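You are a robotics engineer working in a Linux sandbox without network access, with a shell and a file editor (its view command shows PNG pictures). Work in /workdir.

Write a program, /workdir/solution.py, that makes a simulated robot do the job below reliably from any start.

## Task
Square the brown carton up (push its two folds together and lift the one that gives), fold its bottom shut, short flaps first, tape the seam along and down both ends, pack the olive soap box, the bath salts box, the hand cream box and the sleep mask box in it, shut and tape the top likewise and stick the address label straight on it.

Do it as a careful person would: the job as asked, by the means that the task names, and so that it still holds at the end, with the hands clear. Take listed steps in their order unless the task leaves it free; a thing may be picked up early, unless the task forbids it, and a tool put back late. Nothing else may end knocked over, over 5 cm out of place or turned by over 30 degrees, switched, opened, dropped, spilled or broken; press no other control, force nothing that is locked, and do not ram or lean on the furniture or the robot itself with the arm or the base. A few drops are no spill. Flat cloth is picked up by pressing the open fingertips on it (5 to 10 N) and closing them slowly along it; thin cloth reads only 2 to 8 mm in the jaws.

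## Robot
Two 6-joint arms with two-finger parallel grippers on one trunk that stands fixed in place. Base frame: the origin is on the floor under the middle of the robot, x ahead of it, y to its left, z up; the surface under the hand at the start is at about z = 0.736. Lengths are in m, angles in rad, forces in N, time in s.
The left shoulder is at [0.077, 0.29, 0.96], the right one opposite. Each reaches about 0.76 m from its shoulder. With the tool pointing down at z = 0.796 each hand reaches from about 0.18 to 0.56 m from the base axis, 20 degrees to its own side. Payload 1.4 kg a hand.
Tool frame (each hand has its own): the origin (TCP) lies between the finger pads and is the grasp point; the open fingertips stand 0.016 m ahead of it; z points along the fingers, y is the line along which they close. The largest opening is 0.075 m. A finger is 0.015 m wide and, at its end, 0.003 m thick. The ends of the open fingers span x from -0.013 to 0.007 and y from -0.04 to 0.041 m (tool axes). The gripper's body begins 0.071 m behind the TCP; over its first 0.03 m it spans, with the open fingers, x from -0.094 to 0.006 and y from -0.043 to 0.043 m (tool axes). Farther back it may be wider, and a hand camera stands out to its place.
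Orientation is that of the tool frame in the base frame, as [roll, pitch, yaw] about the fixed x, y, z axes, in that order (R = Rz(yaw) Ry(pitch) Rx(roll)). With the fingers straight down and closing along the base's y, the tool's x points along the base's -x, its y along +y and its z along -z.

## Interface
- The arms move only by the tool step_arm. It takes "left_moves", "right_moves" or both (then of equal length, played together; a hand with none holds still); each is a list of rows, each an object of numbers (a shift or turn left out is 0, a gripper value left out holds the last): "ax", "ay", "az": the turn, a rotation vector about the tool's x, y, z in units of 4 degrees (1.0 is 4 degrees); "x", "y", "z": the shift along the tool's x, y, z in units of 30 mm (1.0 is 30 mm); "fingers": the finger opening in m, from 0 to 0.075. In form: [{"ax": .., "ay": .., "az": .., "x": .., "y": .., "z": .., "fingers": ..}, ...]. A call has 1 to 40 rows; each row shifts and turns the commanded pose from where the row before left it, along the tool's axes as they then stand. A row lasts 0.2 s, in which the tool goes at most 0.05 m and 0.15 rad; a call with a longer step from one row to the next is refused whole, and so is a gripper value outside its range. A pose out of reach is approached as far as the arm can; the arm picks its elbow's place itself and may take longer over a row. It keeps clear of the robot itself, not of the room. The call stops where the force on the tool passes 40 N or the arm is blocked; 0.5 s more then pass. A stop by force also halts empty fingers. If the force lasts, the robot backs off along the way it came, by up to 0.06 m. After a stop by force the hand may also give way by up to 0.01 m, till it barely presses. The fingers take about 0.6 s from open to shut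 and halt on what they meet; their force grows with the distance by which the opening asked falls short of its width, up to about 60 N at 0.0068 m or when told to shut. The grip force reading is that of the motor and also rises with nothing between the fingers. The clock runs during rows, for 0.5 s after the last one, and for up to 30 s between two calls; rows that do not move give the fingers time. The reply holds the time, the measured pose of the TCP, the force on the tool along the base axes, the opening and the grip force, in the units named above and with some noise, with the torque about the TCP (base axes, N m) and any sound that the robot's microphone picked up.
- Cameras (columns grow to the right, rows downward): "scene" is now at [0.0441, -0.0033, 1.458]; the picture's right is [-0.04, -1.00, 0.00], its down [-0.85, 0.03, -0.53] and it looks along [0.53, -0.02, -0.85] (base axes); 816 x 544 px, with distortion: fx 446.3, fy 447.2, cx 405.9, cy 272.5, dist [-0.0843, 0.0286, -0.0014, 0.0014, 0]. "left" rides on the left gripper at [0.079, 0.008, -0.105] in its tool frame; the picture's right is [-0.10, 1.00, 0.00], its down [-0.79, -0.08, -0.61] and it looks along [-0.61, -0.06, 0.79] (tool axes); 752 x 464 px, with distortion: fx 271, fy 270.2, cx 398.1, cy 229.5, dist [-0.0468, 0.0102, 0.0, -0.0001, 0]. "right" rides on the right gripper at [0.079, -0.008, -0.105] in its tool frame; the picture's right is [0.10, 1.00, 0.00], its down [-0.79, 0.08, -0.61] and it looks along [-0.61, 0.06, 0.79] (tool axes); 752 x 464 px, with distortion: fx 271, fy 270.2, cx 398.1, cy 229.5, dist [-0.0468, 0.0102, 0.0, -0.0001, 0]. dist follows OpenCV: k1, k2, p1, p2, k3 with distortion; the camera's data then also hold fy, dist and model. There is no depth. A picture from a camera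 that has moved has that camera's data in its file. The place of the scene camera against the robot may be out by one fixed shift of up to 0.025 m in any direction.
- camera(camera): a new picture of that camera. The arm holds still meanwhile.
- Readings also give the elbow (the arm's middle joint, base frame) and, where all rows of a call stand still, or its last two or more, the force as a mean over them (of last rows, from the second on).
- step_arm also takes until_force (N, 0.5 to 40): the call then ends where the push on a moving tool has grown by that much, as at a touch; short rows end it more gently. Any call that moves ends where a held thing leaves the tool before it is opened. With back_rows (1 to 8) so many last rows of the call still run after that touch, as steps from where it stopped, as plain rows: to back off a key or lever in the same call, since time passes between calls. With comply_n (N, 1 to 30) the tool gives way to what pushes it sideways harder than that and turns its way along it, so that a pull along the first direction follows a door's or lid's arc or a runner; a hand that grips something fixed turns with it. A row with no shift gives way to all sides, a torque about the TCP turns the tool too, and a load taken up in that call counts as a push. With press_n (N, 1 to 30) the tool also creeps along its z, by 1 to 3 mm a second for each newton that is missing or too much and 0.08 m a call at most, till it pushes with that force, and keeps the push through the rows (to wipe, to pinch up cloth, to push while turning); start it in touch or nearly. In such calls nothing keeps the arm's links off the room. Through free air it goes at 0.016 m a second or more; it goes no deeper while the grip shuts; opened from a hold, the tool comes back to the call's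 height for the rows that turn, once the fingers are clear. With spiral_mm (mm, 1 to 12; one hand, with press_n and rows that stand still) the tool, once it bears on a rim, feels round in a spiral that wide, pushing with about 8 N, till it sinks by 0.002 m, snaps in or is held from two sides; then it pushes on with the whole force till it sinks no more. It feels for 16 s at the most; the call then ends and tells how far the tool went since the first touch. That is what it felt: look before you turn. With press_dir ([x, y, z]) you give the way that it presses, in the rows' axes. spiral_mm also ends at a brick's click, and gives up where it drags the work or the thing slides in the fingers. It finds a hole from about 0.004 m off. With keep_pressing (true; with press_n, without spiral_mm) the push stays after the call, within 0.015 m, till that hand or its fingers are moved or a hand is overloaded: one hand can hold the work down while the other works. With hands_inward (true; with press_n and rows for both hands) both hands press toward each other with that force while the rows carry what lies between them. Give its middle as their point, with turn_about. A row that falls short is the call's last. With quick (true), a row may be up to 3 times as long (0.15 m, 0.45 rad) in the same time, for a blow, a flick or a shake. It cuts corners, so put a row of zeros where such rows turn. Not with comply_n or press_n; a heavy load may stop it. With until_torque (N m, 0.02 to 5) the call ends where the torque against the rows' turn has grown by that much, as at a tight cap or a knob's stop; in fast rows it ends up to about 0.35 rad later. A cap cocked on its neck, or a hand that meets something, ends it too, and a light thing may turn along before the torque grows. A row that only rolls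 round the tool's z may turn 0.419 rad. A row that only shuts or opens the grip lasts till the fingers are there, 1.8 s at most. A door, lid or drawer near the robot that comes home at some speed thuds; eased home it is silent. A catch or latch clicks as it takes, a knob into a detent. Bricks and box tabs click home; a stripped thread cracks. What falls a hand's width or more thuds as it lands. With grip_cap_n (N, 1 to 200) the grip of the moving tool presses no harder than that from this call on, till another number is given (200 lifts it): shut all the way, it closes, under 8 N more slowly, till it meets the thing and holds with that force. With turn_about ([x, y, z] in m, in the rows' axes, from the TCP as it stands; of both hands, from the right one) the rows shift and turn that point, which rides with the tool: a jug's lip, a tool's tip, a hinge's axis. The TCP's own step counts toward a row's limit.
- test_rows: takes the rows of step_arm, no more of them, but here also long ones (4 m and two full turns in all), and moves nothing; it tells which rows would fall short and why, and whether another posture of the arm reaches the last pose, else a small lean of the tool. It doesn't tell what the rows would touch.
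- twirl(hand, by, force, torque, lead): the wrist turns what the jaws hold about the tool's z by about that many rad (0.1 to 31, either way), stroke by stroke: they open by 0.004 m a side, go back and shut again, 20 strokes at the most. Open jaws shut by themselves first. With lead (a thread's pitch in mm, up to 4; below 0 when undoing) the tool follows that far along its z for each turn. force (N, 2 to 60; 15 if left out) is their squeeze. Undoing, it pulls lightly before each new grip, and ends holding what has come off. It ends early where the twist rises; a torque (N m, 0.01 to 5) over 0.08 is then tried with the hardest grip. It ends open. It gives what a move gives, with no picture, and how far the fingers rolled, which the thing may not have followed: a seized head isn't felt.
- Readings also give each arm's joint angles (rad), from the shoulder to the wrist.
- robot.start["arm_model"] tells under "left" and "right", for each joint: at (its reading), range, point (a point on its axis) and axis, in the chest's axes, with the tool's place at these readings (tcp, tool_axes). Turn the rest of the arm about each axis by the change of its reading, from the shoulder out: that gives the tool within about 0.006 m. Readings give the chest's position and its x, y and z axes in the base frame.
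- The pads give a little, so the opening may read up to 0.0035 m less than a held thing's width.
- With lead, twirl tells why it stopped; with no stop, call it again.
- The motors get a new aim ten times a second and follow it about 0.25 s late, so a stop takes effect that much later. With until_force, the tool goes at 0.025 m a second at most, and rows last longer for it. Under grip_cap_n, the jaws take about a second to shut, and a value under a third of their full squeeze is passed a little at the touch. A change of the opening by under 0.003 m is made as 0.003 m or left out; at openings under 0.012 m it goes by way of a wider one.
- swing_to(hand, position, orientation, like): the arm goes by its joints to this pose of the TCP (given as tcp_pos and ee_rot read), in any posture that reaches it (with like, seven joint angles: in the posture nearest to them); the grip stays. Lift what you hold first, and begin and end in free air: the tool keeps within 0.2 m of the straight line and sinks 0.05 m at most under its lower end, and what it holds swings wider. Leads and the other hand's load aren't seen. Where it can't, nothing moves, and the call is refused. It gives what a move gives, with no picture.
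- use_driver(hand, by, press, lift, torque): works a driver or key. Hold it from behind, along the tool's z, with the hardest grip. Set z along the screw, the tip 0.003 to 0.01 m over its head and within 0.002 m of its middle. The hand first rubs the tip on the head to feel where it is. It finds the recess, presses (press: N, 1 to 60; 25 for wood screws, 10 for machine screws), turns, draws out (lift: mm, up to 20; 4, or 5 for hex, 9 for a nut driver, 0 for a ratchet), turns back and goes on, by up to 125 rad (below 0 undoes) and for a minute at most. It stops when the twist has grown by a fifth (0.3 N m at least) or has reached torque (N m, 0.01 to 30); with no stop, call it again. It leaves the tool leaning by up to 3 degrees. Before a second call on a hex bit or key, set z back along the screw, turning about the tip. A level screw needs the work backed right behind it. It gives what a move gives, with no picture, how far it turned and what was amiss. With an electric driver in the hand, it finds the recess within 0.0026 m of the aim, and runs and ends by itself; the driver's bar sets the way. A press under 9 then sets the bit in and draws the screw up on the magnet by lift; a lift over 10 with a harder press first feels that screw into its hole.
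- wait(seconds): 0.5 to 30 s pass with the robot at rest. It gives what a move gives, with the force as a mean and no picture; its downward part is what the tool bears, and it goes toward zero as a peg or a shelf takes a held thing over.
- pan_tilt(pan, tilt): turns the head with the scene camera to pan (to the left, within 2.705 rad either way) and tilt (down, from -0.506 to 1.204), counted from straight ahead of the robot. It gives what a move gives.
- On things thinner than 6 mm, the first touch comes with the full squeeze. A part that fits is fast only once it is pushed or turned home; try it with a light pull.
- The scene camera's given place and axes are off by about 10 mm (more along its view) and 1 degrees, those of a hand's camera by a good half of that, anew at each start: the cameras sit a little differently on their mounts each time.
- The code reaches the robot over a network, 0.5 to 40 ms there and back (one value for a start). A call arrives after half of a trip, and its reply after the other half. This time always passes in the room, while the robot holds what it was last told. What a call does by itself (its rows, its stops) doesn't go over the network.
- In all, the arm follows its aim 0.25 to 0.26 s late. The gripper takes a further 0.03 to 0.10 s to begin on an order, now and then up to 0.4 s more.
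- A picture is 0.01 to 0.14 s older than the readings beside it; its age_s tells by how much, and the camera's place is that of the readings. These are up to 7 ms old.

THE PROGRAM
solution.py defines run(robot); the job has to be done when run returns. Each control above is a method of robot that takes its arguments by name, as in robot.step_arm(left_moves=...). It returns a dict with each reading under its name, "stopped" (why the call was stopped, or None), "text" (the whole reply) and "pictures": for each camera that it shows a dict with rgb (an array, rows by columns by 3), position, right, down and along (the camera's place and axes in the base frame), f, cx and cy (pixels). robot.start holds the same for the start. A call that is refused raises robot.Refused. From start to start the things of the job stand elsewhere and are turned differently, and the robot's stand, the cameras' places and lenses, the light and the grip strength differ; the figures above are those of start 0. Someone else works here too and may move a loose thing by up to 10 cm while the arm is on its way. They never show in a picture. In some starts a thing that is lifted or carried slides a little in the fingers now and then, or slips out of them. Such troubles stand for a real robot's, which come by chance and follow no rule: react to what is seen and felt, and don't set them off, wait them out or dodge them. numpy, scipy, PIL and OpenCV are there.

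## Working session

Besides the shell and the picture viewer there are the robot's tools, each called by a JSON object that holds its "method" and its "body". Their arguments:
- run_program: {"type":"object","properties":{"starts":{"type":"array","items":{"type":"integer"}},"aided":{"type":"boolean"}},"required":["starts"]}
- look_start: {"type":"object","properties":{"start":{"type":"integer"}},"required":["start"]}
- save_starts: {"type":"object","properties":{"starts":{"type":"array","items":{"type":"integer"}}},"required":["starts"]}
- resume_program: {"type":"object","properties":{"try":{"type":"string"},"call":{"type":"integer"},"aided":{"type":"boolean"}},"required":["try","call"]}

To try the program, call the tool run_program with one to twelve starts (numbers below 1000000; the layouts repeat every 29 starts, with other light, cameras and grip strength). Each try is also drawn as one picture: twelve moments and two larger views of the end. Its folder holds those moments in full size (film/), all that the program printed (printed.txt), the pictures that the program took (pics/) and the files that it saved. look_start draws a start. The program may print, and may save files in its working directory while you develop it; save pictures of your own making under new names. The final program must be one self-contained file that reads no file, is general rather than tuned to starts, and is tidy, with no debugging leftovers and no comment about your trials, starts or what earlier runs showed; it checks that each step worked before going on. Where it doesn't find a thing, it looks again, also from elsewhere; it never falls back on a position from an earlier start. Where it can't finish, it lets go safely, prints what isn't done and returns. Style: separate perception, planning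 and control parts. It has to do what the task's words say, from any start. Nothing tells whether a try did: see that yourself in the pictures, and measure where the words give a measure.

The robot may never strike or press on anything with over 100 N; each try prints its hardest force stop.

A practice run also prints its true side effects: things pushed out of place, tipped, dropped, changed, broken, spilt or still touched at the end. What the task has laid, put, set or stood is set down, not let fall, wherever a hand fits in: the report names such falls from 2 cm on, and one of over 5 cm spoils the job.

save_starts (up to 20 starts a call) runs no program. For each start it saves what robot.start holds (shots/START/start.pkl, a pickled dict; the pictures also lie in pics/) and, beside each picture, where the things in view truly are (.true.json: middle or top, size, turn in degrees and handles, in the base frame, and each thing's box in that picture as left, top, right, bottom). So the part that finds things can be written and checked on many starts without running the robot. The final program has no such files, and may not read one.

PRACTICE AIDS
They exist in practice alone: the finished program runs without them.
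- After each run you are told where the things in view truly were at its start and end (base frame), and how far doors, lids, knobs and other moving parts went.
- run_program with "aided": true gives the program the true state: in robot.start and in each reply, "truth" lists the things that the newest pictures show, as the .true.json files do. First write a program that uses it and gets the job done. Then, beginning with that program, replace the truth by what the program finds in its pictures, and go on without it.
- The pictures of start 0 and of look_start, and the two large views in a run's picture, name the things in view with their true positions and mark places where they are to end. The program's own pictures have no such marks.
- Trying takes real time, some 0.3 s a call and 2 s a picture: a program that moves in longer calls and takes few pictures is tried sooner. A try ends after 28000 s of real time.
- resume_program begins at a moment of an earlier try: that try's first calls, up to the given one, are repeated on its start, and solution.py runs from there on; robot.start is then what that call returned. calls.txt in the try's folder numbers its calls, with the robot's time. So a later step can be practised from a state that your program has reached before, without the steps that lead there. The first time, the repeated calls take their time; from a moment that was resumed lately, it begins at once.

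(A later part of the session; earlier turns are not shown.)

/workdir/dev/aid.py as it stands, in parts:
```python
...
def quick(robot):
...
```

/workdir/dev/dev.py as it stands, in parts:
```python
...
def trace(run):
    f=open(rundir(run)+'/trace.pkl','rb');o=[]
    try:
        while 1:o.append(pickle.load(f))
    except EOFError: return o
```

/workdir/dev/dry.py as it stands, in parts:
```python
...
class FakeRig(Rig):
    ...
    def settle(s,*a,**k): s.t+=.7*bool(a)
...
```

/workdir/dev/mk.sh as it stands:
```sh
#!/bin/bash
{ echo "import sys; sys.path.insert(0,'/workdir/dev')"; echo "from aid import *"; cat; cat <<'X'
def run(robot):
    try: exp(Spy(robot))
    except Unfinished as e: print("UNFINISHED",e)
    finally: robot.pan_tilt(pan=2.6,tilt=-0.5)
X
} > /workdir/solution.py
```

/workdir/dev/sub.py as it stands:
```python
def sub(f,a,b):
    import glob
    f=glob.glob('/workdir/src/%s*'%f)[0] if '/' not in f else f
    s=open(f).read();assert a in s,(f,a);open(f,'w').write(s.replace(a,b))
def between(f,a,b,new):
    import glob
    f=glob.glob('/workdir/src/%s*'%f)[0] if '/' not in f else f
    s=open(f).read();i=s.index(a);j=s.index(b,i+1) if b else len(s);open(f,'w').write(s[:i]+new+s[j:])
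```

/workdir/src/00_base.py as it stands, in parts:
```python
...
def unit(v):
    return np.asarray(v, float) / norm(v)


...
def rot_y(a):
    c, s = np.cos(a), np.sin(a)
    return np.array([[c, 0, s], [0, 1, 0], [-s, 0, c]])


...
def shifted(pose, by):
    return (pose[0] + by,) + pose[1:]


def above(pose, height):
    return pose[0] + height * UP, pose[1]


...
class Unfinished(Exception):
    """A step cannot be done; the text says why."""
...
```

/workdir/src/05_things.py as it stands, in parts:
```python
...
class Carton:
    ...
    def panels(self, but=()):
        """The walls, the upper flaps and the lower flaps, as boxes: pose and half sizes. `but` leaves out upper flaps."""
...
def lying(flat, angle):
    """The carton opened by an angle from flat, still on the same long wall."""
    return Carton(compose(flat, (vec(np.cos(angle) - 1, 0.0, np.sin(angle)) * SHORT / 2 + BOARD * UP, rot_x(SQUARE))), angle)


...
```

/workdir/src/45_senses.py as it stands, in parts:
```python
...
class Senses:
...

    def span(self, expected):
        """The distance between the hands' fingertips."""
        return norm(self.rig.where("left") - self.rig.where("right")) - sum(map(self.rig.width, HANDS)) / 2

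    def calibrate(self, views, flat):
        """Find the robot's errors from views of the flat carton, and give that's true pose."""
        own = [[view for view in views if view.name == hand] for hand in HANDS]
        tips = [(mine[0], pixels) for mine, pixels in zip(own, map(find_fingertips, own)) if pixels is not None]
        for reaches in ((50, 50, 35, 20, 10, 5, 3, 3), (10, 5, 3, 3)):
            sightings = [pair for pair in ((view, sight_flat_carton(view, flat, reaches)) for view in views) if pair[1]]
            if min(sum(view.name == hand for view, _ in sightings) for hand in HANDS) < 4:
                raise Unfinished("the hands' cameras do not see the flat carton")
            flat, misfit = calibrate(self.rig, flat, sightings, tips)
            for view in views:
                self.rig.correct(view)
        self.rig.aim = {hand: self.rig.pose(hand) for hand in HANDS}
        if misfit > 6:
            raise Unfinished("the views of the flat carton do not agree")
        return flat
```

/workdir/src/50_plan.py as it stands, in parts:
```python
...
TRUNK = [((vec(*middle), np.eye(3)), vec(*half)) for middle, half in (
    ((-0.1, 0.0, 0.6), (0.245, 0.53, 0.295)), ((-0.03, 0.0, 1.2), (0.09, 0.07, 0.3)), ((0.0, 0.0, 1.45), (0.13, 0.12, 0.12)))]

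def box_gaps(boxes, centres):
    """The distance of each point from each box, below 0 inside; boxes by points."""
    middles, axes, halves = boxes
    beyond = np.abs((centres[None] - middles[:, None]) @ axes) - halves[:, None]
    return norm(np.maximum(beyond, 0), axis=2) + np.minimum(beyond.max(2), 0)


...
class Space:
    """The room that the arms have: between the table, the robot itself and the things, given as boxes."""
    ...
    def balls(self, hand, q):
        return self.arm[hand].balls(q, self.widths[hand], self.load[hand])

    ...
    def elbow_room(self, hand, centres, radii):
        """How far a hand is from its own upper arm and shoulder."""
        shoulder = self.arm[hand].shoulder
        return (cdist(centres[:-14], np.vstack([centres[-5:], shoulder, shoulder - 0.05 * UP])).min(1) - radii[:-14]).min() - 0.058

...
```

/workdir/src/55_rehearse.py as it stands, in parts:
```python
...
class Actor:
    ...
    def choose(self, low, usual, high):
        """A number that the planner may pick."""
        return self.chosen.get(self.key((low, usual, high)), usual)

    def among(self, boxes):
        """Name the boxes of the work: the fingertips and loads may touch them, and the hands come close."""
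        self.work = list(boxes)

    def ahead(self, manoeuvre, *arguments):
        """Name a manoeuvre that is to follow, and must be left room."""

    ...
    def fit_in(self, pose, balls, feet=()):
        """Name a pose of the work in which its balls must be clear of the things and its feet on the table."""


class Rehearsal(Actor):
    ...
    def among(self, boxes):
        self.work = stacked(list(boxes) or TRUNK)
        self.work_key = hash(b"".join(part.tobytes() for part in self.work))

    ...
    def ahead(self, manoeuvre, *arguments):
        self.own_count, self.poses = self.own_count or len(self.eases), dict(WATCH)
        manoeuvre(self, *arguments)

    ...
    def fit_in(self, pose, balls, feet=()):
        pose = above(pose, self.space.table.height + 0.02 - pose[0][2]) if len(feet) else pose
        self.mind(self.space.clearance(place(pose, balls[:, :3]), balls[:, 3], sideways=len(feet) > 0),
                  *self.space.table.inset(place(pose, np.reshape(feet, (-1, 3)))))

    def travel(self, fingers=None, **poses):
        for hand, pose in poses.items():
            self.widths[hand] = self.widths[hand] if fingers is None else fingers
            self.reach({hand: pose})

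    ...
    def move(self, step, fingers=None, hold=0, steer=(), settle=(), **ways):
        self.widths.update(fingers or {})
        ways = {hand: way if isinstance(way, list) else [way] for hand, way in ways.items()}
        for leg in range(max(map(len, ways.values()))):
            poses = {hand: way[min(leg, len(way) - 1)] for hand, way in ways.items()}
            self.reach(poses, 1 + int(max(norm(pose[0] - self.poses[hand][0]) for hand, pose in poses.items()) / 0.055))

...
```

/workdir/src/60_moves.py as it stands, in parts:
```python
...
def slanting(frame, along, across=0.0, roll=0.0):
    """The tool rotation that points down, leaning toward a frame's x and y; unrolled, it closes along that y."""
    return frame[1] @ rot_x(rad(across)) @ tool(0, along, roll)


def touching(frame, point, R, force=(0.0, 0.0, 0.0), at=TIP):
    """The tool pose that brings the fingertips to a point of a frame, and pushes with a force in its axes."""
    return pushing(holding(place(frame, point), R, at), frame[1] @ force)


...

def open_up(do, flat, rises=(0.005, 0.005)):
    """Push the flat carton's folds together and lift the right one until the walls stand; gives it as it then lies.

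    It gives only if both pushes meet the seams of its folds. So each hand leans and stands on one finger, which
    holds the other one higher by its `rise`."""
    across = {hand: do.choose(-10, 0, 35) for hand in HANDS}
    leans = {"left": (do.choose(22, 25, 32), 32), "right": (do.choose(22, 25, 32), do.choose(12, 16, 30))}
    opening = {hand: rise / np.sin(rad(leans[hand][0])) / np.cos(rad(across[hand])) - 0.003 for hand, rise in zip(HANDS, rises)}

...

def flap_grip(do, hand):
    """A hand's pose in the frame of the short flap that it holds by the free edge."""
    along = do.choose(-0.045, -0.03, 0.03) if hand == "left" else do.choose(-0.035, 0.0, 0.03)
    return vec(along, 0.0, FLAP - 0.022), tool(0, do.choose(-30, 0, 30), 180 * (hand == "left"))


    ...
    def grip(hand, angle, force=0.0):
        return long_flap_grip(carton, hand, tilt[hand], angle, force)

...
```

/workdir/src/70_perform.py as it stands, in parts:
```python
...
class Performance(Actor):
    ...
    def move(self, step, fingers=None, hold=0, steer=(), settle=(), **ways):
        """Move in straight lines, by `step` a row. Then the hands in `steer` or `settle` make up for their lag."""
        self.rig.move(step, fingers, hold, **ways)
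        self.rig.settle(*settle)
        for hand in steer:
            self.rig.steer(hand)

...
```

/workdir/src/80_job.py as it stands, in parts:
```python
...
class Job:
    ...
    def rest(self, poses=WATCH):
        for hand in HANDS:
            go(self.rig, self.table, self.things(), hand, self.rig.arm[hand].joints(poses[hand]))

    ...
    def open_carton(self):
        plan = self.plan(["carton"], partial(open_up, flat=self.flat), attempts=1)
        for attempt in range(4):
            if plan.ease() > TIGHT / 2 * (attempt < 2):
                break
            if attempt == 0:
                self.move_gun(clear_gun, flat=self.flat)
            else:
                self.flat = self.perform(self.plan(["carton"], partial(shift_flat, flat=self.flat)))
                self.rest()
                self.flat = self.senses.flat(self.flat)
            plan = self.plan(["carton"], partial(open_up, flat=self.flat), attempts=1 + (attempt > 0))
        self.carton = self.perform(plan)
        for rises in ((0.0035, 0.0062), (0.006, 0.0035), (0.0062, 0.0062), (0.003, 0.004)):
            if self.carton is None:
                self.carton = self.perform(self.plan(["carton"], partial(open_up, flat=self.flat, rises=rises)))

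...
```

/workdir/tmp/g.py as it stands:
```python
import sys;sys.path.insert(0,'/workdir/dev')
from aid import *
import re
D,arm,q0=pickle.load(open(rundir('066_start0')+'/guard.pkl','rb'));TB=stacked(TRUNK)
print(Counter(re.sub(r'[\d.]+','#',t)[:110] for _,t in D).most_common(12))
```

```bash
cd /workdir && python3 - <<'E'
import sys;sys.path.insert(0,'/workdir/dev')
from sub import *
between('60','def open_up(','def flap_grip','''def open_up(do, flat, rise=0.0048, drop=0.0033):
    """Push the flat carton's folds together and lift the right one until the walls stand; gives it as it then lies.

    It gives only if both pushes meet the seams of its folds. So each hand leans, and rests on its idle finger: the left
    on the table, with the other finger higher by `rise`, and the right on the carton, with the other lower by `drop`."""
    across = {hand: do.choose(-10, 0, 35) for hand in HANDS}
    leans = {"left": [do.choose(22, 25, 32)] * 3 + [32], "right": [deg(drop / 0.024 / np.cos(rad(across["right"])))] + [do.choose(17, 19, 30)] * 3}
    opening = {"left": rise / np.sin(rad(leans["left"][0])) / np.cos(rad(across["left"])) - 0.003, "right": 0.022}
    offset = dict.fromkeys(HANDS, np.zeros(3))

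    def tip(hand, x, z, force=(0, 0, 0), angle=0.0):
        R = slanting(flat, SIDE[hand] * np.interp(angle, (0, 7, 40, 75), leans[hand]), across[hand], -90)
        return shifted(touching(flat, (x, 0.0, z), R, force, TIP - opening[hand] / 2 * Y), offset[hand])

    def lift(angle, radius, force):
        x, _, z = vec((LONG - SHORT) / 2, 0.0, BOARD) + rot_y(-rad(angle)) @ (radius, 0.0, -0.008 * angle / 88)
        push = -force * unit((x + FLAT_HALF[0], 0.0, z))
        do.among(lying(flat, rad(angle)).panels()[LEFT::4] if angle > 70 else [])
        do.move(0.008, left=tip("left", -0.192, BOARD, (-push[0], 0, -2 - force / 20), angle), right=tip("right", x, z, push, angle))
        return x, z

    def slack():
        lags = do.see("lags", dict.fromkeys(HANDS, np.zeros(3)))
        return (lags["right"] - lags["left"]) @ flat[1][:, 0]

    do.among([(above(flat, BOARD), vec(*FLAT_HALF[:2], BOARD))])
    do.fit_in(flat, np.zeros((1, 4)), [(-0.21, -0.02, 0.0), (0.19, -0.02, 0.0)])
    do.travel(opening["left"], left=tip("left", -0.2, 0.035))
    do.travel(0.034, right=tip("right", 0.19, 0.035))
    flat = do.see("flat", flat)
    do.move(0.015, settle=HANDS, left=tip("left", -0.2, 0.018), right=tip("right", 0.19, 0.018))
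    do.move(0.006, left=tip("left", -0.2, BOARD, (0, 0, -2)), right=tip("right", 0.19, BOARD, (0, 0, -2)))
    do.grip(right=opening["right"])
    offset = do.see("lags", offset)
    offset = {**offset, "right": offset["right"] + flat[1][:, 0] * ((offset["left"] - offset["right"]) @ flat[1][:, 0])}
    flat = shifted(flat, -0.008 * flat[1][:, 0])
    do.move(0.004, left=tip("left", -0.192, BOARD, (0, 0, -3)), right=tip("right", 0.189, BOARD, (-2, 0, -2)))
    do.move(0.004, left=tip("left", -0.192, BOARD, (10, 0, -3)), right=tip("right", 0.19, BOARD, (-10, 0, -1)))
    lift(7, SHORT, 10)
    before = slack()
    for stage in ((7, SHORT, 27), (15, SHORT, 27), (28, SHORT, 10)):
        lift(*stage)
    if slack() > before + 0.005:
        lift(2, SHORT, 10)
        do.move(0.008, left=[tip("left", -0.192, BOARD), tip("left", -0.21, 0.035)], right=[tip("right", 0.19, BOARD), tip("right", 0.2, 0.035)])
        return None
    for stage in ((40, 0.159, 4), (60, 0.158, 3), (75, 0.15, 2), (90, 0.148, 1.5)):
        x, z = lift(*stage)
    do.among([])
    do.move(0.012, right=[tip("right", x + 0.02, z + 0.02, angle=90), tip("right", x + 0.125, z + 0.02, angle=90)])
    do.move(0.02, left=[tip("left", -0.2, 0.008, angle=90), tip("left", -0.21, 0.1, angle=90)])
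    do.rest("right")
    carton = do.see("lying", lying(flat, rad(26)))
    do.ahead(lift_and_shear, carton, {hand: flap_grip(do, hand) for hand in HANDS})
    return carton


''')
between('45','    def span(','    def calibrate','''    def lags(self, expected):
        """Where the hands are, less where they were aimed."""
        return {hand: self.rig.lag(hand) for hand in expected}

''')
sub('80','''for rises in ((0.0035, 0.0062), (0.006, 0.0035), (0.0062, 0.0062), (0.003, 0.004)):''','''for rise, drop in ((0.0035, 0.0033), (0.0048, 0.0018), (0.0048, 0.0048), (0.006, 0.0033)):''')
sub('80','rises=rises','rise=rise, drop=drop')
E
cat >> tmp/g.py <<'E'
rig,f,B,g,l,tb=W(0);sp=Space(rig,tb,[]);PL=[];AA=[]
for Qs,t in D:
    if t=='refused': continue
    m=re.findall(r'(left|right) hand would fall short: row (\d+)[^(]*\(row (\d+): ([^;]*);',t)
    first=min([int(x[1]) for x in m],default=41);why=next((x[3] for x in m if int(x[1])==first),'')
    if len(Qs)==1:
        h,Q=list(Qs.items())[0]
        for k in range(max(1,first-12),min(first,40)+1):
            c,r=NOMINAL[h].balls(Q[k],OPEN);G=box_gaps(TB,c)-r
            if k<first or 'body' in why or 'itself' in why or 'other' not in why: PL.append((k==first,G,c,r,sp.elbow_room(h,c,r),why,h))
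    else:
        for k in range(max(1,first-6),min(first,40)+1):
            (c,r),(c2,r2)=[NOMINAL[h].balls(Qs[h][k],OPEN) for h in HANDS];G=cdist(c,c2)-r2-r[:,None]
            if k<first or 'other' in why: AA.append((k==first,G))
for bad,G,c,r,e,why,h in PL:
    if bad: print(h[0],why[-12:],np.round(G.min(1)*1000).astype(int),G.argmin(1),np.round(c[G.min(0).argmin()],3),'self %.0f'%(e*1000))
ok=np.array([G for bad,G,*_ in PL if not bad]).min(0)
for k in range(3): print('ok min',k,np.round(ok[k,20:]*1000).astype(int))
print('self ok',min(p[4] for p in PL if not p[0]))
print('AA bad',sorted([(round(G.min()*1000),*map(int,np.unravel_index(G.argmin(),G.shape))) for bad,G in AA if bad])[::-1][:25])
print('AA ok',np.percentile([G[20:,20:].min() for bad,G in AA if not bad],(0,5,25)))
E
python3 tmp/g.py | tail -n +2
dev/mk.sh <<'E'
def exp(robot):
    J=quick(robot);J.open_carton();J.rest(ASIDE)
E
```

```text
l robot's body [ 13  44 108] [17 36 48] [0.174 0.005 0.867] self 96
l robot's body [  8 129 147] [17 19 48] [0.17  0.214 0.862] self 63
l robot's body [ -3   5 189] [19 49 49] [ 0.158 -0.324  0.872] self 234
r robot's body [ 17  90 105] [ 0 48 49] [0.166 0.08  0.837] self 209
r robot's body [ 3  4 98] [ 7 36 48] [0.165 0.098 0.889] self 163
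r robot's body [ 20 180 159] [ 0 49 49] [ 0.169 -0.337  0.811] self 22
r robot's body [ 43 178 155] [10 36 48] [ 0.191 -0.305  0.899] self -19
r robot's body [ 20  50 193] [39 49 49] [0.196 0.009 0.83 ] self 168
l robot's body [ 15 119 105] [17 48 48] [0.176 0.139 0.859] self 31
l robot's body [-10 134 145] [ 2 36 48] [0.142 0.282 0.887] self 9
r robot's body [ 18  88 121] [ 9 49 49] [0.18  0.032 0.818] self 210
r robot's body [ 67 145 138] [53 43 43] [ 0.053 -0.306  1.004] self -23
l robot's body [18 43 89] [20 48 48] [ 0.18  -0.05   0.882] self 216
r robot's body [ 64  87 119] [10 49 48] [ 0.205 -0.422  0.928] self -17
l robot's body [-4 55 90] [36 48 48] [ 0.161 -0.02   0.864] self 224
r robot's body [  1   9 153] [17 36 48] [ 0.152 -0.165  0.911] self 93
l robot's body [ 36 153 139] [10 17 48] [0.185 0.189 0.853] self -7
l robot's body [ 17  36 103] [19 48 48] [ 0.179 -0.098  0.847] self 224
r robot's body [  3 173 159] [36 49 49] [ 0.141 -0.388  0.918] self 34
r robot's body [ 64 168 163] [53 48 48] [ 0.047 -0.299  1.001] self -33
r robot's body [  7  61 102] [ 7 48 49] [0.168 0.084 0.858] self 205
l robot's body [ 19  56 170] [20 49 49] [0.181 0.084 0.835] self 138
r robot's body [  7  53 213] [36 50 48] [0.172 0.191 0.838] self 237
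r robot's body [ 14 212 215] [19 53 49] [ 0.176 -0.421  0.863] self 96
l robot's body [ 14 200 187] [36 53 49] [0.152 0.414 0.928] self 51
r robot's body [ 63 129 143] [53 49 48] [ 0.047 -0.295  1.   ] self -25
r robot's body [  1  39 137] [36 49 48] [0.127 0.193 0.916] self 199
l robot's body [20 55 97] [19 48 49] [ 0.181 -0.037  0.836] self 215
l robot's body [ 11 108 125] [17 17 49] [0.173 0.103 0.858] self 115
ok min 0 [  9  21  16  19  36  25  26  35  25   5  20  10  33  24  17  11 -14  23   8  -6  26   9  32  11  38  53  74  96 123  87  81  66  52  37]
ok min 1 [ -3   3  24  19  25  38  36  49  58  49  50  42  25  18  14   8 -14  19   6  -7  -9  -7  -8  -4  -8 -12  -4  -9 -12  -9   5  39  81 124]
ok min 2 [137 145 140 151 159 152 166 170 166 164 170 174 142 143 147 150 147 126 101  76  53  70  42  13   8   7  16  22  33  91 151 203 256 309]
self ok -0.024009026703643445
AA bad [(18, 40, 43), (17, 43, 22), (12, 36, 9), (11, 13, 42), (10, 44, 40), (9, 42, 21), (9, 40, 7), (8, 19, 48), (6, 42, 6), (4, 40, 10), (3, 40, 46), (3, 40, 9), (3, 19, 45), (2, 44, 6), (2, 41, 9), (2, 12, 40), (1, 19, 40), (-1, 4, 44), (-1, 4, 44), (-2, 37, 0), (-3, 20, 9), (-4, 40, 9), (-4, 40, 7), (-4, 40, 5), (-4, 0, 38)]
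AA ok [-0.0292  0.0004  0.0122]
```

{"method": "run_program", "body": {"starts": [0,7,24,14], "aided": true}}

```text
start 0: the program ran to its end; ended at 55 s after 36 calls; force stops 0; side effects: none; picture: runs/067_start0/film.png
truly, at the start (base frame, m): brown carton middle [0.432, -0.17, 0.738], turned -104.0 degrees; olive soap box middle [0.35, 0.076, 0.752], turned 108.0 degrees; brown carton inside top [0.389, -0.159, 0.82], turned -104.0 degrees; bath salts box middle [0.347, 0.195, 0.757], turned -50.0 degrees; hand cream box middle [0.48, 0.068, 0.752], turned -93.0 degrees; sleep mask box middle [0.474, 0.229, 0.75], turned -176.0 degrees; address label middle [0.607, 0.041, 0.811], turned -107.0 degrees; brown carton left bottom flap middle [0.355, -0.119, 0.745], turned to 0.0 degrees (shut 90.0, open 0.0); brown carton front bottom flap middle [0.343, -0.148, 0.738], turned to 0.0 degrees (shut 90.0, open 0.0); brown carton left wall middle [0.439, -0.14, 0.745], turned to 2.0 degrees (shut 90.0, open 0.0); brown carton back bottom flap middle [0.305, -0.303, 0.747], turned to 0.0 degrees (shut 90.0, open 0.0); brown carton back wall middle [0.394, -0.325, 0.747], turned to 178.0 degrees (shut 90.0, open 0.0); brown carton left top flap middle [0.524, -0.161, 0.745], turned to 0.0 degrees (shut 90.0, open 0.0); brown carton front top flap middle [0.521, -0.192, 0.738], turned to 0.0 degrees (shut 90.0, open 0.0); brown carton back top flap middle [0.482, -0.347, 0.747], turned to 0.0 degrees (shut 90.0, open 0.0); twine spool middle [0.457, 0.327, 0.778], turned -95.0 degrees
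truly, at the end (base frame, m): brown carton middle [0.423, -0.163, 0.738], turned -107.0 degrees; brown carton inside top [0.381, -0.151, 0.82], turned -107.0 degrees; hand cream box middle [0.48, 0.068, 0.752], turned -93.0 degrees; address label middle [0.607, 0.041, 0.811], turned -107.0 degrees; brown carton right bottom flap middle [0.287, -0.313, 0.774], turned to -0.0 degrees (shut 90.0, open 0.0); brown carton back bottom flap middle [0.295, -0.274, 0.813], turned to 0.0 degrees (shut 90.0, open 0.0); brown carton right wall middle [0.371, -0.338, 0.774], turned to 26.5 degrees (shut 90.0, open 0.0); note pad middle [0.351, -0.738, 0.742], turned -103.0 degrees; brown carton back wall middle [0.382, -0.3, 0.813], turned to 153.5 degrees (shut 90.0, open 0.0); red tape gun middle [0.449, -0.53, 0.765], turned 14.0 degrees; brown carton right top flap middle [0.455, -0.363, 0.774], turned to 0.0 degrees (shut 90.0, open 0.0); brown carton back top flap middle [0.47, -0.327, 0.813], turned to 0.0 degrees (shut 90.0, open 0.0)
truly, parts that move: brown carton left bottom flap turns from 90 (shut) to 0 (open) degrees: 0 at the start, 0 to 0 on the way, 0 at the end; brown carton front bottom flap turns from 90 (shut) to 0 (open) degrees: 0 at the start, 0 to 0.6 on the way, 0.6 at the end; brown carton left wall turns from 90 (shut) to 0 (open) degrees: 2 at the start, 2 to 88.6 on the way, 26.5 at the end; brown carton back bottom flap turns from 90 (shut) to 0 (open) degrees: 0 at the start, 0 to 0 on the way, 0 at the end; brown carton back wall turns from 90 (shut) to 0 (open) degrees: 178 at the start, 91.4 to 178 on the way, 153.5 at the end; brown carton left top flap turns from 90 (shut) to 0 (open) degrees: 0 at the start, 0 to 0 on the way, 0 at the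 end; brown carton front top flap turns from 90 (shut) to 0 (open) degrees: 0 at the start, 0 to 1.1 on the way, 1.1 at the end; brown carton back top flap turns from 90 (shut) to 0 (open) degrees: 0 at the start, 0 to 0 on the way, 0 at the end
> open_up (0.42 -0.24 -104) 
#12 flat d[0 0 0] r[0 0 0]
#33 lying d[4 0 14] r[0 -3 0] th27 up[1 0 0 0] lo[1 0 0 0]

start 7: the program ran to its end; ended at 101 s after 73 calls; force stops 0; side effects: none; picture: runs/067_start7/film.png
truly, at the start (base frame, m): brown carton middle [0.39, -0.135, 0.744], turned -87.0 degrees; olive soap box middle [0.34, 0.112, 0.756], turned 162.0 degrees; brown carton inside top [0.345, -0.138, 0.826], turned -87.0 degrees; bath salts box middle [0.647, 0.137, 0.761], turned -68.0 degrees; hand cream box middle [0.493, 0.272, 0.756], turned 65.0 degrees; sleep mask box middle [0.347, 0.201, 0.754], turned -9.0 degrees; address label middle [0.444, 0.111, 0.817], turned -92.0 degrees; brown carton left bottom flap middle [0.301, -0.11, 0.751], turned to 0.0 degrees (shut 90.0, open 0.0); brown carton left wall middle [0.388, -0.105, 0.751], turned to 2.0 degrees (shut 90.0, open 0.0); brown carton front bottom flap middle [0.299, -0.14, 0.744], turned to 0.0 degrees (shut 90.0, open 0.0); label feeder middle [0.47, 0.11, 0.78], turned -92.0 degrees; twine spool middle [0.428, 0.365, 0.784], turned -88.0 degrees; brown carton left top flap middle [0.476, -0.101, 0.751], turned to 0.0 degrees (shut 90.0, open 0.0); brown carton front top flap middle [0.481, -0.131, 0.744], turned to 0.0 degrees (shut 90.0, open 0.0); brown carton back bottom flap middle [0.306, -0.3, 0.754], turned to 0.0 degrees (shut 90.0, open 0.0); brown carton back wall middle [0.398, -0.295, 0.754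], turned to 178.0 degrees (shut 90.0, open 0.0)
truly, at the end (base frame, m): brown carton middle [0.391, -0.094, 0.744], turned -81.0 degrees; olive soap box middle [0.34, 0.112, 0.756], turned 162.0 degrees; brown carton inside top [0.347, -0.101, 0.826], turned -81.0 degrees; hand cream box middle [0.493, 0.272, 0.756], turned 65.0 degrees; address label middle [0.444, 0.111, 0.817], turned -92.0 degrees; brown carton right bottom flap middle [0.335, -0.296, 0.747], turned to -0.0 degrees (shut 90.0, open 0.0); brown carton back bottom flap middle [0.327, -0.267, 0.753], turned to 0.1 degrees (shut 90.0, open 0.0); note pad middle [0.453, -0.704, 0.748], turned -96.0 degrees; brown carton right wall middle [0.422, -0.282, 0.747], turned to 2.0 degrees (shut 90.0, open 0.0)
truly, parts that move: brown carton left bottom flap turns from 90 (shut) to 0 (open) degrees: 0 at the start, 0 to 0 on the way, -0 at the end; brown carton left wall turns from 90 (shut) to 0 (open) degrees: 2 at the start, 2 to 2 on the way, 2 at the end; brown carton front bottom flap turns from 90 (shut) to 0 (open) degrees: 0 at the start, 0 to 0.2 on the way, 0.2 at the end; brown carton left top flap turns from 90 (shut) to 0 (open) degrees: 0 at the start, 0 to 0 on the way, -0 at the end; brown carton front top flap turns from 90 (shut) to 0 (open) degrees: 0 at the start, 0 to 0.3 on the way, 0.3 at the end; brown carton back bottom flap turns from 90 (shut) to 0 (open) degrees: 0 at the start, 0 to 0.1 on the way, 0.1 at the end; brown carton back wall turns from 90 (shut) to 0 (open) degrees: 178 at the start, 178 to 178 on the way, 178 at the end; brown carton back top flap turns from 90 (shut) to 0 (open) degrees: 0 at the start, 0 to 0.1 on the way, 0.1 at the end
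> clear_gun (0.54 -0.53 27) 
#10 gun d[5 0 0] r[0 0 1]
#22 gun d[1 -5 0] r[0 0 0]
> shift_flat (0.43 -0.25 -77) 
#29 flat d[0 0 0] r[0 0 0]
#43 flat d[-14 -9 0] r[0 0 0]
> open_up (0.42 -0.22 -78) 
#49 flat d[0 0 0] r[0 0 0]
#70 lying d[-50 -32 3] r[0 -3 0] th2 up[0 0 0 0] lo[0 0 0 0]

start 24: the program ran to its end; ended at 96 s after 75 calls; force stops 0; side effects: none; picture: runs/067_start24/film.png
truly, at the start (base frame, m): brown carton middle [0.478, -0.053, 0.74], turned -90.0 degrees; olive soap box middle [0.36, 0.19, 0.752], turned -108.0 degrees; brown carton inside top [0.433, -0.053, 0.821], turned -90.0 degrees; bath salts box middle [0.41, 0.337, 0.757], turned -178.0 degrees; hand cream box middle [0.483, 0.135, 0.752], turned -180.0 degrees; sleep mask box middle [0.51, 0.289, 0.75], turned -109.0 degrees; address label middle [0.593, 0.156, 0.813], turned -90.0 degrees; brown carton left bottom flap middle [0.39, -0.023, 0.746], turned to 0.0 degrees (shut 90.0, open 0.0); brown carton front bottom flap middle [0.386, -0.053, 0.74], turned to 0.0 degrees (shut 90.0, open 0.0); brown carton left wall middle [0.478, -0.023, 0.746], turned to 2.0 degrees (shut 90.0, open 0.0); brown carton back bottom flap middle [0.386, -0.213, 0.749], turned to 0.0 degrees (shut 90.0, open 0.0); twine spool middle [0.459, 0.407, 0.784], turned -90.0 degrees; brown carton right bottom flap middle [0.39, -0.243, 0.743], turned to -0.0 degrees (shut 90.0, open 0.0); brown carton back wall middle [0.477, -0.213, 0.749], turned to 178.0 degrees (shut 90.0, open 0.0); brown carton left top flap middle [0.565, -0.024, 0.746], turned to 0.0 degrees (shut 90.0, open 0.0); brown carton front top flap middle [0.569, -0.054, 0.74], turned to 0.0 degrees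 (shut 90.0, open 0.0)
truly, at the end (base frame, m): brown carton middle [0.43, -0.056, 0.74], turned -92.0 degrees; olive soap box middle [0.36, 0.19, 0.752], turned -108.0 degrees; brown carton inside top [0.385, -0.054, 0.821], turned -92.0 degrees; hand cream box middle [0.483, 0.135, 0.752], turned -180.0 degrees; sleep mask box middle [0.51, 0.289, 0.75], turned -109.0 degrees; address label middle [0.593, 0.156, 0.813], turned -90.0 degrees; note pad middle [0.446, -0.663, 0.744], turned -98.0 degrees; brown carton right bottom flap middle [0.336, -0.236, 0.774], turned to 0.0 degrees (shut 90.0, open 0.0); brown carton back bottom flap middle [0.333, -0.198, 0.811], turned to 0.0 degrees (shut 90.0, open 0.0); red tape gun middle [0.504, -0.494, 0.767], turned 6.0 degrees
truly, parts that move: brown carton left bottom flap turns from 90 (shut) to 0 (open) degrees: 0 at the start, 0 to 0 on the way, 0 at the end; brown carton front bottom flap turns from 90 (shut) to 0 (open) degrees: 0 at the start, 0 to 0.6 on the way, 0.6 at the end; brown carton left wall turns from 90 (shut) to 0 (open) degrees: 2 at the start, 2 to 86.8 on the way, 24.8 at the end; brown carton back bottom flap turns from 90 (shut) to 0 (open) degrees: 0 at the start, 0 to 0 on the way, 0 at the end; brown carton right bottom flap turns from 90 (shut) to 0 (open) degrees: -0 at the start, -0 to -0 on the way, 0 at the end; brown carton back wall turns from 90 (shut) to 0 (open) degrees: 178 at the start, 93.2 to 178 on the way, 155.2 at the end; brown carton left top flap turns from 90 (shut) to 0 (open) degrees: 0 at the start, 0 to 0 on the way, 0 at the end; brown carton front top flap turns from 90 (shut) to 0 (open) degrees: 0 at the start, 0 to 0.8 on the way, 0.8 at the end
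> clear_gun (0.50 -0.51 4) 
#11 gun d[0 2 0] r[0 0 0]
#23 gun d[4 4 0] r[0 0 1]
> shift_flat (0.42 -0.16 -92) 
#30 flat d[0 0 0] r[0 0 0]
#44 flat d[-7 16 0] r[0 0 0]
> open_up (0.43 -0.14 -92) 
#53 flat d[0 0 0] r[0 0 0]
#72 lying d[3 -1 5] r[0 0 0] th25 up[1 0 0 0] lo[1 0 0 0]

start 14: the program ran to its end; ended at 57 s after 38 calls; force stops 0; side effects: none; picture: runs/067_start14/film.png
truly, at the start (base frame, m): brown carton middle [0.415, -0.135, 0.743], turned -92.0 degrees; olive soap box middle [0.365, 0.076, 0.757], turned 79.0 degrees; brown carton inside top [0.371, -0.133, 0.824], turned -92.0 degrees; bath salts box middle [0.437, 0.221, 0.763], turned 77.0 degrees; hand cream box middle [0.474, 0.082, 0.757], turned 60.0 degrees; sleep mask box middle [0.337, 0.208, 0.755], turned 159.0 degrees; address label middle [0.608, 0.067, 0.816], turned -90.0 degrees; brown carton left bottom flap middle [0.329, -0.101, 0.749], turned to 0.0 degrees (shut 90.0, open 0.0); brown carton front bottom flap middle [0.324, -0.131, 0.743], turned to 0.0 degrees (shut 90.0, open 0.0); brown carton left wall middle [0.416, -0.104, 0.749], turned to 2.0 degrees (shut 90.0, open 0.0); brown carton back bottom flap middle [0.318, -0.291, 0.752], turned to 0.0 degrees (shut 90.0, open 0.0); brown carton back wall middle [0.409, -0.294, 0.752], turned to 178.0 degrees (shut 90.0, open 0.0); brown carton left top flap middle [0.504, -0.108, 0.749], turned to 0.0 degrees (shut 90.0, open 0.0); twine spool middle [0.407, 0.32, 0.786], turned -87.0 degrees; brown carton front top flap middle [0.507, -0.138, 0.743], turned to 0.0 degrees (shut 90.0, open 0.0); brown carton back top flap middle [0.5, -0.298, 0.752], turned to 0.0 degrees (shut 90.0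, open 0.0)
truly, at the end (base frame, m): brown carton middle [0.41, -0.147, 0.743], turned -91.0 degrees; olive soap box middle [0.365, 0.076, 0.757], turned 79.0 degrees; brown carton inside top [0.365, -0.146, 0.824], turned -91.0 degrees; hand cream box middle [0.474, 0.082, 0.757], turned 60.0 degrees; address label middle [0.608, 0.067, 0.816], turned -90.0 degrees; brown carton right bottom flap middle [0.319, -0.335, 0.746], turned to 0.0 degrees (shut 90.0, open 0.0); brown carton back bottom flap middle [0.315, -0.305, 0.752], turned to 0.2 degrees (shut 90.0, open 0.0); red tape gun middle [0.476, -0.514, 0.77], turned 8.0 degrees; brown carton right wall middle [0.406, -0.337, 0.746], turned to 2.0 degrees (shut 90.0, open 0.0); brown carton back wall middle [0.407, -0.307, 0.752], turned to 178.0 degrees (shut 90.0, open 0.0); note pad middle [0.462, -0.748, 0.747], turned -95.0 degrees
truly, parts that move: brown carton left bottom flap turns from 90 (shut) to 0 (open) degrees: 0 at the start, 0 to 0.1 on the way, 0.1 at the end; brown carton front bottom flap turns from 90 (shut) to 0 (open) degrees: 0 at the start, 0 to 0.1 on the way, 0.1 at the end; brown carton left wall turns from 90 (shut) to 0 (open) degrees: 2 at the start, 2 to 2 on the way, 2 at the end; brown carton back bottom flap turns from 90 (shut) to 0 (open) degrees: 0 at the start, 0 to 0.2 on the way, 0.2 at the end; brown carton back wall turns from 90 (shut) to 0 (open) degrees: 178 at the start, 178 to 178 on the way, 178 at the end; brown carton left top flap turns from 90 (shut) to 0 (open) degrees: 0 at the start, -0.1 to 0 on the way, -0.1 at the end; brown carton front top flap turns from 90 (shut) to 0 (open) degrees: 0 at the start, 0 to 0.4 on the way, 0.4 at the end;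 brown carton back top flap turns from 90 (shut) to 0 (open) degrees: 0 at the start, 0 to 0 on the way, 0 at the end
> open_up (0.41 -0.20 -92) 
#14 flat d[0 0 0] r[0 0 0]
#35 lying d[29 -32 4] r[0 1 0] th2 up[0 0 0 0] lo[0 0 0 0]
```

```bash
cd /workdir && cat > dev/tr.sh <<'E'
#!/bin/bash
# tr.sh run from to
awk -F'[# ]' -v a=$2 -v b=$3 '$2>=a&&$2<=b' /workdir/runs/$1*/trace.txt | sed 's/ z\[-\?[01]\..*th/ th/; s/\[0 0 0 0 0 0 0 0\]//; s/ lag//g' | cut -c1-170
E
chmod +x dev/tr.sh; dev/tr.sh 067_start0 16 24; echo; dev/tr.sh 067_start7 52 63; echo; dev/tr.sh 067_start14 18 28;echo; dev/tr.sh 067_start24 55 62
```

```text
#16 open_up:95 l[-5 3 2] P[1 -1 -3] w9.0 r[-1 1 3] P[0 0 -3] w34.2 C[413 -247 744] y-104 th2 
#17 open_up:96 r[-1 2 3] P[0 0 -3] w22.7 C[413 -247 744] y-104 th2 
#18 open_up:100 l[0 0 0] P[0 0 -3] w8.8 r[0 2 1] P[0 2 -1] w22.3 C[415 -237 744] y-104 th2 
#19 open_up:101 l[-1 -2 1] P[-3 -9 -3] w8.4 r[0 4 1] P[2 9 0] w22.9 C[415 -236 744] y-104 th2 
#20 lift:82 l[-1 -2 1] P[-3 -9 -2] w8.4 r[-2 4 2] P[3 9 -1] w22.9 C[415 -236 753] y-104 th2 
#21 lift:82 l[-2 -5 2] P[-7 -25 -2] w7.3 r[0 7 3] P[6 24 -3] w23.9 C[414 -235 753] y-104 th9 
#22 lift:82 l[-2 -5 2] P[-7 -25 -2] w7.3 r[-1 7 3] P[6 24 -4] w23.9 C[414 -233 763] y-104 th17 
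#23 lift:82 l[-1 -2 1] P[-3 -9 -2] w8.4 r[-1 4 2] P[2 9 -3] w22.9 C[416 -228 780] y-104 th29 
#24 lift:82 l[-1 -1 1] P[-1 -3 -2] w8.4 r[-2 -1 -2] P[1 4 -1] w22.5 C[417 -222 792] y-104 th38 

#52 open_up:94 r[1 -1 3] P[0 0 2] w34.0 C[420 -238 749] y-78 th2 
#53 open_up:95 l[-4 2 5] P[4 -4 -9] w10.1 r[2 -1 -1] P[0 0 1] w34.0 C[420 -238 750] y-78 th2 
#54 open_up:96 r[2 0 0] P[0 0 1] w22.2 C[420 -238 750] y-78 th2 
#55 open_up:100 l[0 0 1] P[0 0 -3] w9.9 r[1 1 0] P[-1 1 0] w22.0 C[417 -227 750] y-78 th2 
#56 open_up:101 l[-1 -1 1] P[2 -10 -3] w9.1 r[0 4 1] P[-2 9 1] w23.0 C[416 -227 750] y-78 th2 
#57 lift:82 l[-1 -1 1] P[2 -10 -3] w9.3 r[1 4 1] P[-2 9 1] w22.8 C[416 -226 756] y-78 th2 
#58 lift:82 l[0 -143 151] P[1 -3 0] w10.1 r[-67 138 49] P[-1 2 -1] w22.0 C[404 -176 749] y-80 th2 
#59 lift:82 l[0 -144 152] P[0 -2 0] w10.1 r[-68 142 48] P[0 0 0] w22.0 C[404 -176 749] y-80 th2 
#60 lift:82 l[7 -65 59] P[4 -6 -7] w10.1 r[-28 61 11] P[0 -1 0] w22.0 C[404 -175 749] y-80 th2 
#61 lift:82 l[-3 -25 19] P[3 -3 -6] w10.1 r[-13 25 6] P[0 -1 1] w22.0 C[404 -175 749] y-80 th2 
#62 lift:82 l[-1 -12 12] P[3 -4 -6] w10.1 r[-6 15 5] P[0 -1 0] w22.0 C[404 -175 749] y-80 th2 
#63 lift:82 l[-1 -12 10] P[2 -2 -4] w9.9 r[-2 9 5] P[0 0 0] w22.0 C[404 -176 749] y-80 th2 

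#18 open_up:95 l[-1 1 2] P[1 -1 -3] w8.9 r[0 1 1] P[0 0 -1] w33.7 C[412 -215 748] y-92 th2 
#19 open_up:96 r[0 2 1] P[0 0 -1] w21.8 C[412 -213 748] y-92 th2 
#20 open_up:100 l[0 0 1] P[0 0 -3] w8.9 r[1 2 1] P[0 2 -2] w21.5 C[412 -204 748] y-92 th2 
#21 open_up:101 l[-2 -2 1] P[0 -9 -2] w8.1 r[-1 5 1] P[1 9 -1] w22.2 C[412 -204 748] y-92 th2 
#22 lift:82 l[-12 -41 18] P[0 -1 0] w8.9 r[-10 44 11] P[0 2 0] w21.5 C[408 -227 747] y-91 th2 
#23 lift:82 l[-31 -123 84] P[0 -2 0] w8.9 r[-31 125 45] P[-1 2 -1] w21.5 C[408 -227 747] y-91 th2 
#24 lift:82 l[-31 -123 84] P[0 -1 0] w8.9 r[-34 128 43] P[0 0 0] w21.5 C[408 -227 748] y-91 th2 
#25 lift:82 l[-7 -54 31] P[0 0 -1] w8.9 r[-12 55 10] P[0 -1 0] w21.5 C[408 -227 747] y-91 th2 
#26 lift:82 l[-3 -22 13] P[1 0 -3] w8.9 r[-3 20 4] P[0 -1 0] w21.5 C[408 -227 747] y-91 th2 
#27 lift:82 l[-4 -10 4] P[0 -1 -1] w8.9 r[0 12 3] P[0 0 -1] w21.5 C[408 -227 747] y-91 th2 
#28 lift:82 l[-5 -7 1] P[0 0 -1] w8.9 r[-1 8 0] P[0 0 0] w21.5 C[408 -227 747] y-91 th2 

#55 open_up:95 l[-6 2 2] P[1 -1 -3] w7.9 r[-1 -1 5] P[0 0 -3] w34.0 C[432 -142 745] y-91 th2 
#56 open_up:96 r[-1 -2 5] P[0 0 -4] w22.3 C[431 -140 745] y-91 th2 
#57 open_up:100 l[0 1 0] P[0 0 -3] w7.6 r[0 0 -1] P[0 2 -2] w22.2 C[431 -130 745] y-91 th2 
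#58 open_up:101 l[-1 -1 0] P[-1 -9 -2] w7.4 r[-1 1 -1] P[0 10 0] w22.8 C[431 -129 745] y-91 th2 
#59 lift:82 l[-1 -1 0] P[-1 -9 -1] w7.3 r[1 1 -2] P[0 10 1] w22.8 C[432 -129 753] y-91 th2 
#60 lift:82 l[-2 -3 0] P[-1 -26 -2] w6.0 r[3 4 2] P[0 24 -3] w24.0 C[433 -128 755] y-90 th9 
#61 lift:82 l[-2 -3 0] P[-1 -25 -2] w6.0 r[4 4 3] P[0 24 -4] w23.9 C[434 -126 765] y-90 th16 
#62 lift:82 l[-2 -1 0] P[-1 -9 -1] w7.2 r[3 0 -2] P[0 10 -1] w22.7 C[433 -122 780] y-90 th28 
```

```bash
cd /workdir && python3 - <<'E'
import sys;sys.path.insert(0,'/workdir/dev')
from sub import *
sub('50','((-0.1, 0.0, 0.6), (0.245, 0.53, 0.295))','((-0.1, 0.0, 0.6), (0.267, 0.53, 0.305))')
between('60','def open_up(','def flap_grip','''def open_up(do, flat, rise=0.012, drop=0.005):
    """Push the flat carton's folds together and lift the right one until the walls stand; gives it as it then lies.

    It gives only if both pushes meet the seams of its folds. So each hand leans, and rests on its idle finger: the right on
    the carton, with the other finger lower by `drop`, and the left on the table, with the other higher by `rise`."""
    across = {hand: do.choose(-10, 0, 35) for hand in HANDS}
    leans = {"left": [do.choose(22, 25, 32)] * 3 + [32], "right": [deg(drop / 0.022 / np.cos(rad(across["right"])))] + [do.choose(18, 20, 30)] * 3}
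    opening = {"left": rise / np.sin(rad(leans["left"][0])) / np.cos(rad(across["left"])) - 0.003, "right": 0.022}
    offset = dict.fromkeys(HANDS, np.zeros(3))

    def tip(hand, x, z, force=(0, 0, 0), angle=0.0):
        R = slanting(flat, SIDE[hand] * np.interp(angle, (0, 7, 40, 75), leans[hand]), across[hand], -90)
        return shifted(touching(flat, (x, 0.0, z), R, force, TIP - opening[hand] / 2 * Y), offset[hand])

    def lift(angle, radius, force):
        x, _, z = vec((LONG - SHORT) / 2, 0.0, BOARD) + rot_y(-rad(angle)) @ (radius, 0.0, -0.008 * angle / 88)
        push = -force * unit((x + FLAT_HALF[0], 0.0, z - rise))
        do.among(lying(flat, rad(angle)).panels()[LEFT::4] if angle > 70 else [])
        do.move(0.008, left=tip("left", -0.192, rise, (-push[0], 0, -2 - force / 20), angle), right=tip("right", x, z, push, angle))
        return x, z

    def slack():
        lags = do.see("lags", dict.fromkeys(HANDS, np.zeros(3)))
        return (lags["right"] - lags["left"]) @ flat[1][:, 0]

    do.among([(above(flat, BOARD), vec(*FLAT_HALF[:2], BOARD))])
    do.fit_in(flat, np.zeros((1, 4)), [(-0.225, -0.02, 0.0), (0.19, -0.02, 0.0)])
    do.travel(opening["left"], left=tip("left", -0.2, 0.045))
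    do.travel(0.034, right=tip("right", 0.19, 0.04))
    flat = do.see("flat", flat)
    do.move(0.015, settle=HANDS, left=tip("left", -0.2, 0.025), right=tip("right", 0.19, 0.02))
    do.move(0.006, left=tip("left", -0.2, rise, (0, 0, -2)), right=tip("right", 0.19, BOARD, (0, 0, -3.5)))
    do.grip(right=opening["right"])
    offset = do.see("lags", offset)
    offset = {**offset, "right": offset["right"] + flat[1][:, 0] * ((offset["left"] - offset["right"]) @ flat[1][:, 0])}
    flat = shifted(flat, -0.008 * flat[1][:, 0])
    do.move(0.004, left=tip("left", -0.192, rise, (0, 0, -3)), right=tip("right", 0.189, BOARD, (-2, 0, -3)))
    do.move(0.004, left=tip("left", -0.192, rise, (10, 0, -3)), right=tip("right", 0.19, BOARD, (-10, 0, -2)))
    lift(7, SHORT, 10)
    before = slack()
    for stage in ((7, SHORT, 22), (15, SHORT, 22), (28, SHORT, 10)):
        lift(*stage)
    if slack() > before + 0.005:
        lift(2, SHORT, 10)
        do.move(0.008, left=[tip("left", -0.192, rise), tip("left", -0.21, 0.045)], right=[tip("right", 0.19, BOARD), tip("right", 0.2, 0.04)])
        return None
    for stage in ((40, 0.159, 4), (60, 0.158, 3), (75, 0.15, 2), (90, 0.148, 1.5)):
        x, z = lift(*stage)
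    do.among([])
    do.move(0.012, right=[tip("right", x + 0.02, z + 0.02, angle=90), tip("right", x + 0.125, z + 0.02, angle=90)])
    do.move(0.02, left=[tip("left", -0.205, 0.02, angle=90), tip("left", -0.215, 0.1, angle=90)])
    do.rest("right")
    carton = do.see("lying", lying(flat, rad(26)))
    do.ahead(lift_and_shear, carton, {hand: flap_grip(do, hand) for hand in HANDS})
    return carton


''')
sub('80','((0.0035, 0.0033), (0.0048, 0.0018), (0.0048, 0.0048), (0.006, 0.0033))','((0.0105, 0.004), (0.0135, 0.004), (0.012, 0.006))')
sub('70','''        self.rig.settle(*settle)
''','''        for hand in ways:
            if norm(self.rig.lag(hand)) > 0.035:
                raise Unfinished("the %s hand has slipped or is caught" % hand)
        self.rig.settle(*settle)
''')
E
awk '{n=0; while (match($0,/lag\[[^]]*\]/)) {s=substr($0,RSTART+4,RLENGTH-5); split(s,a," "); d=sqrt(a[1]^2+a[2]^2+a[3]^2); if (d>14) print $1,$2,s; $0=$1" "$2" "substr($0,RSTART+RLENGTH)}}' runs/062_start14/trace.txt
```

```text
#113 stand_and_lock:156 -2 -16 8
#114 stand_and_lock:156 -1 -13 9
#229 tape:350 4 11 13
#230 tape:351 -8 -6 -10
#243 carry:368 18 14 1
```

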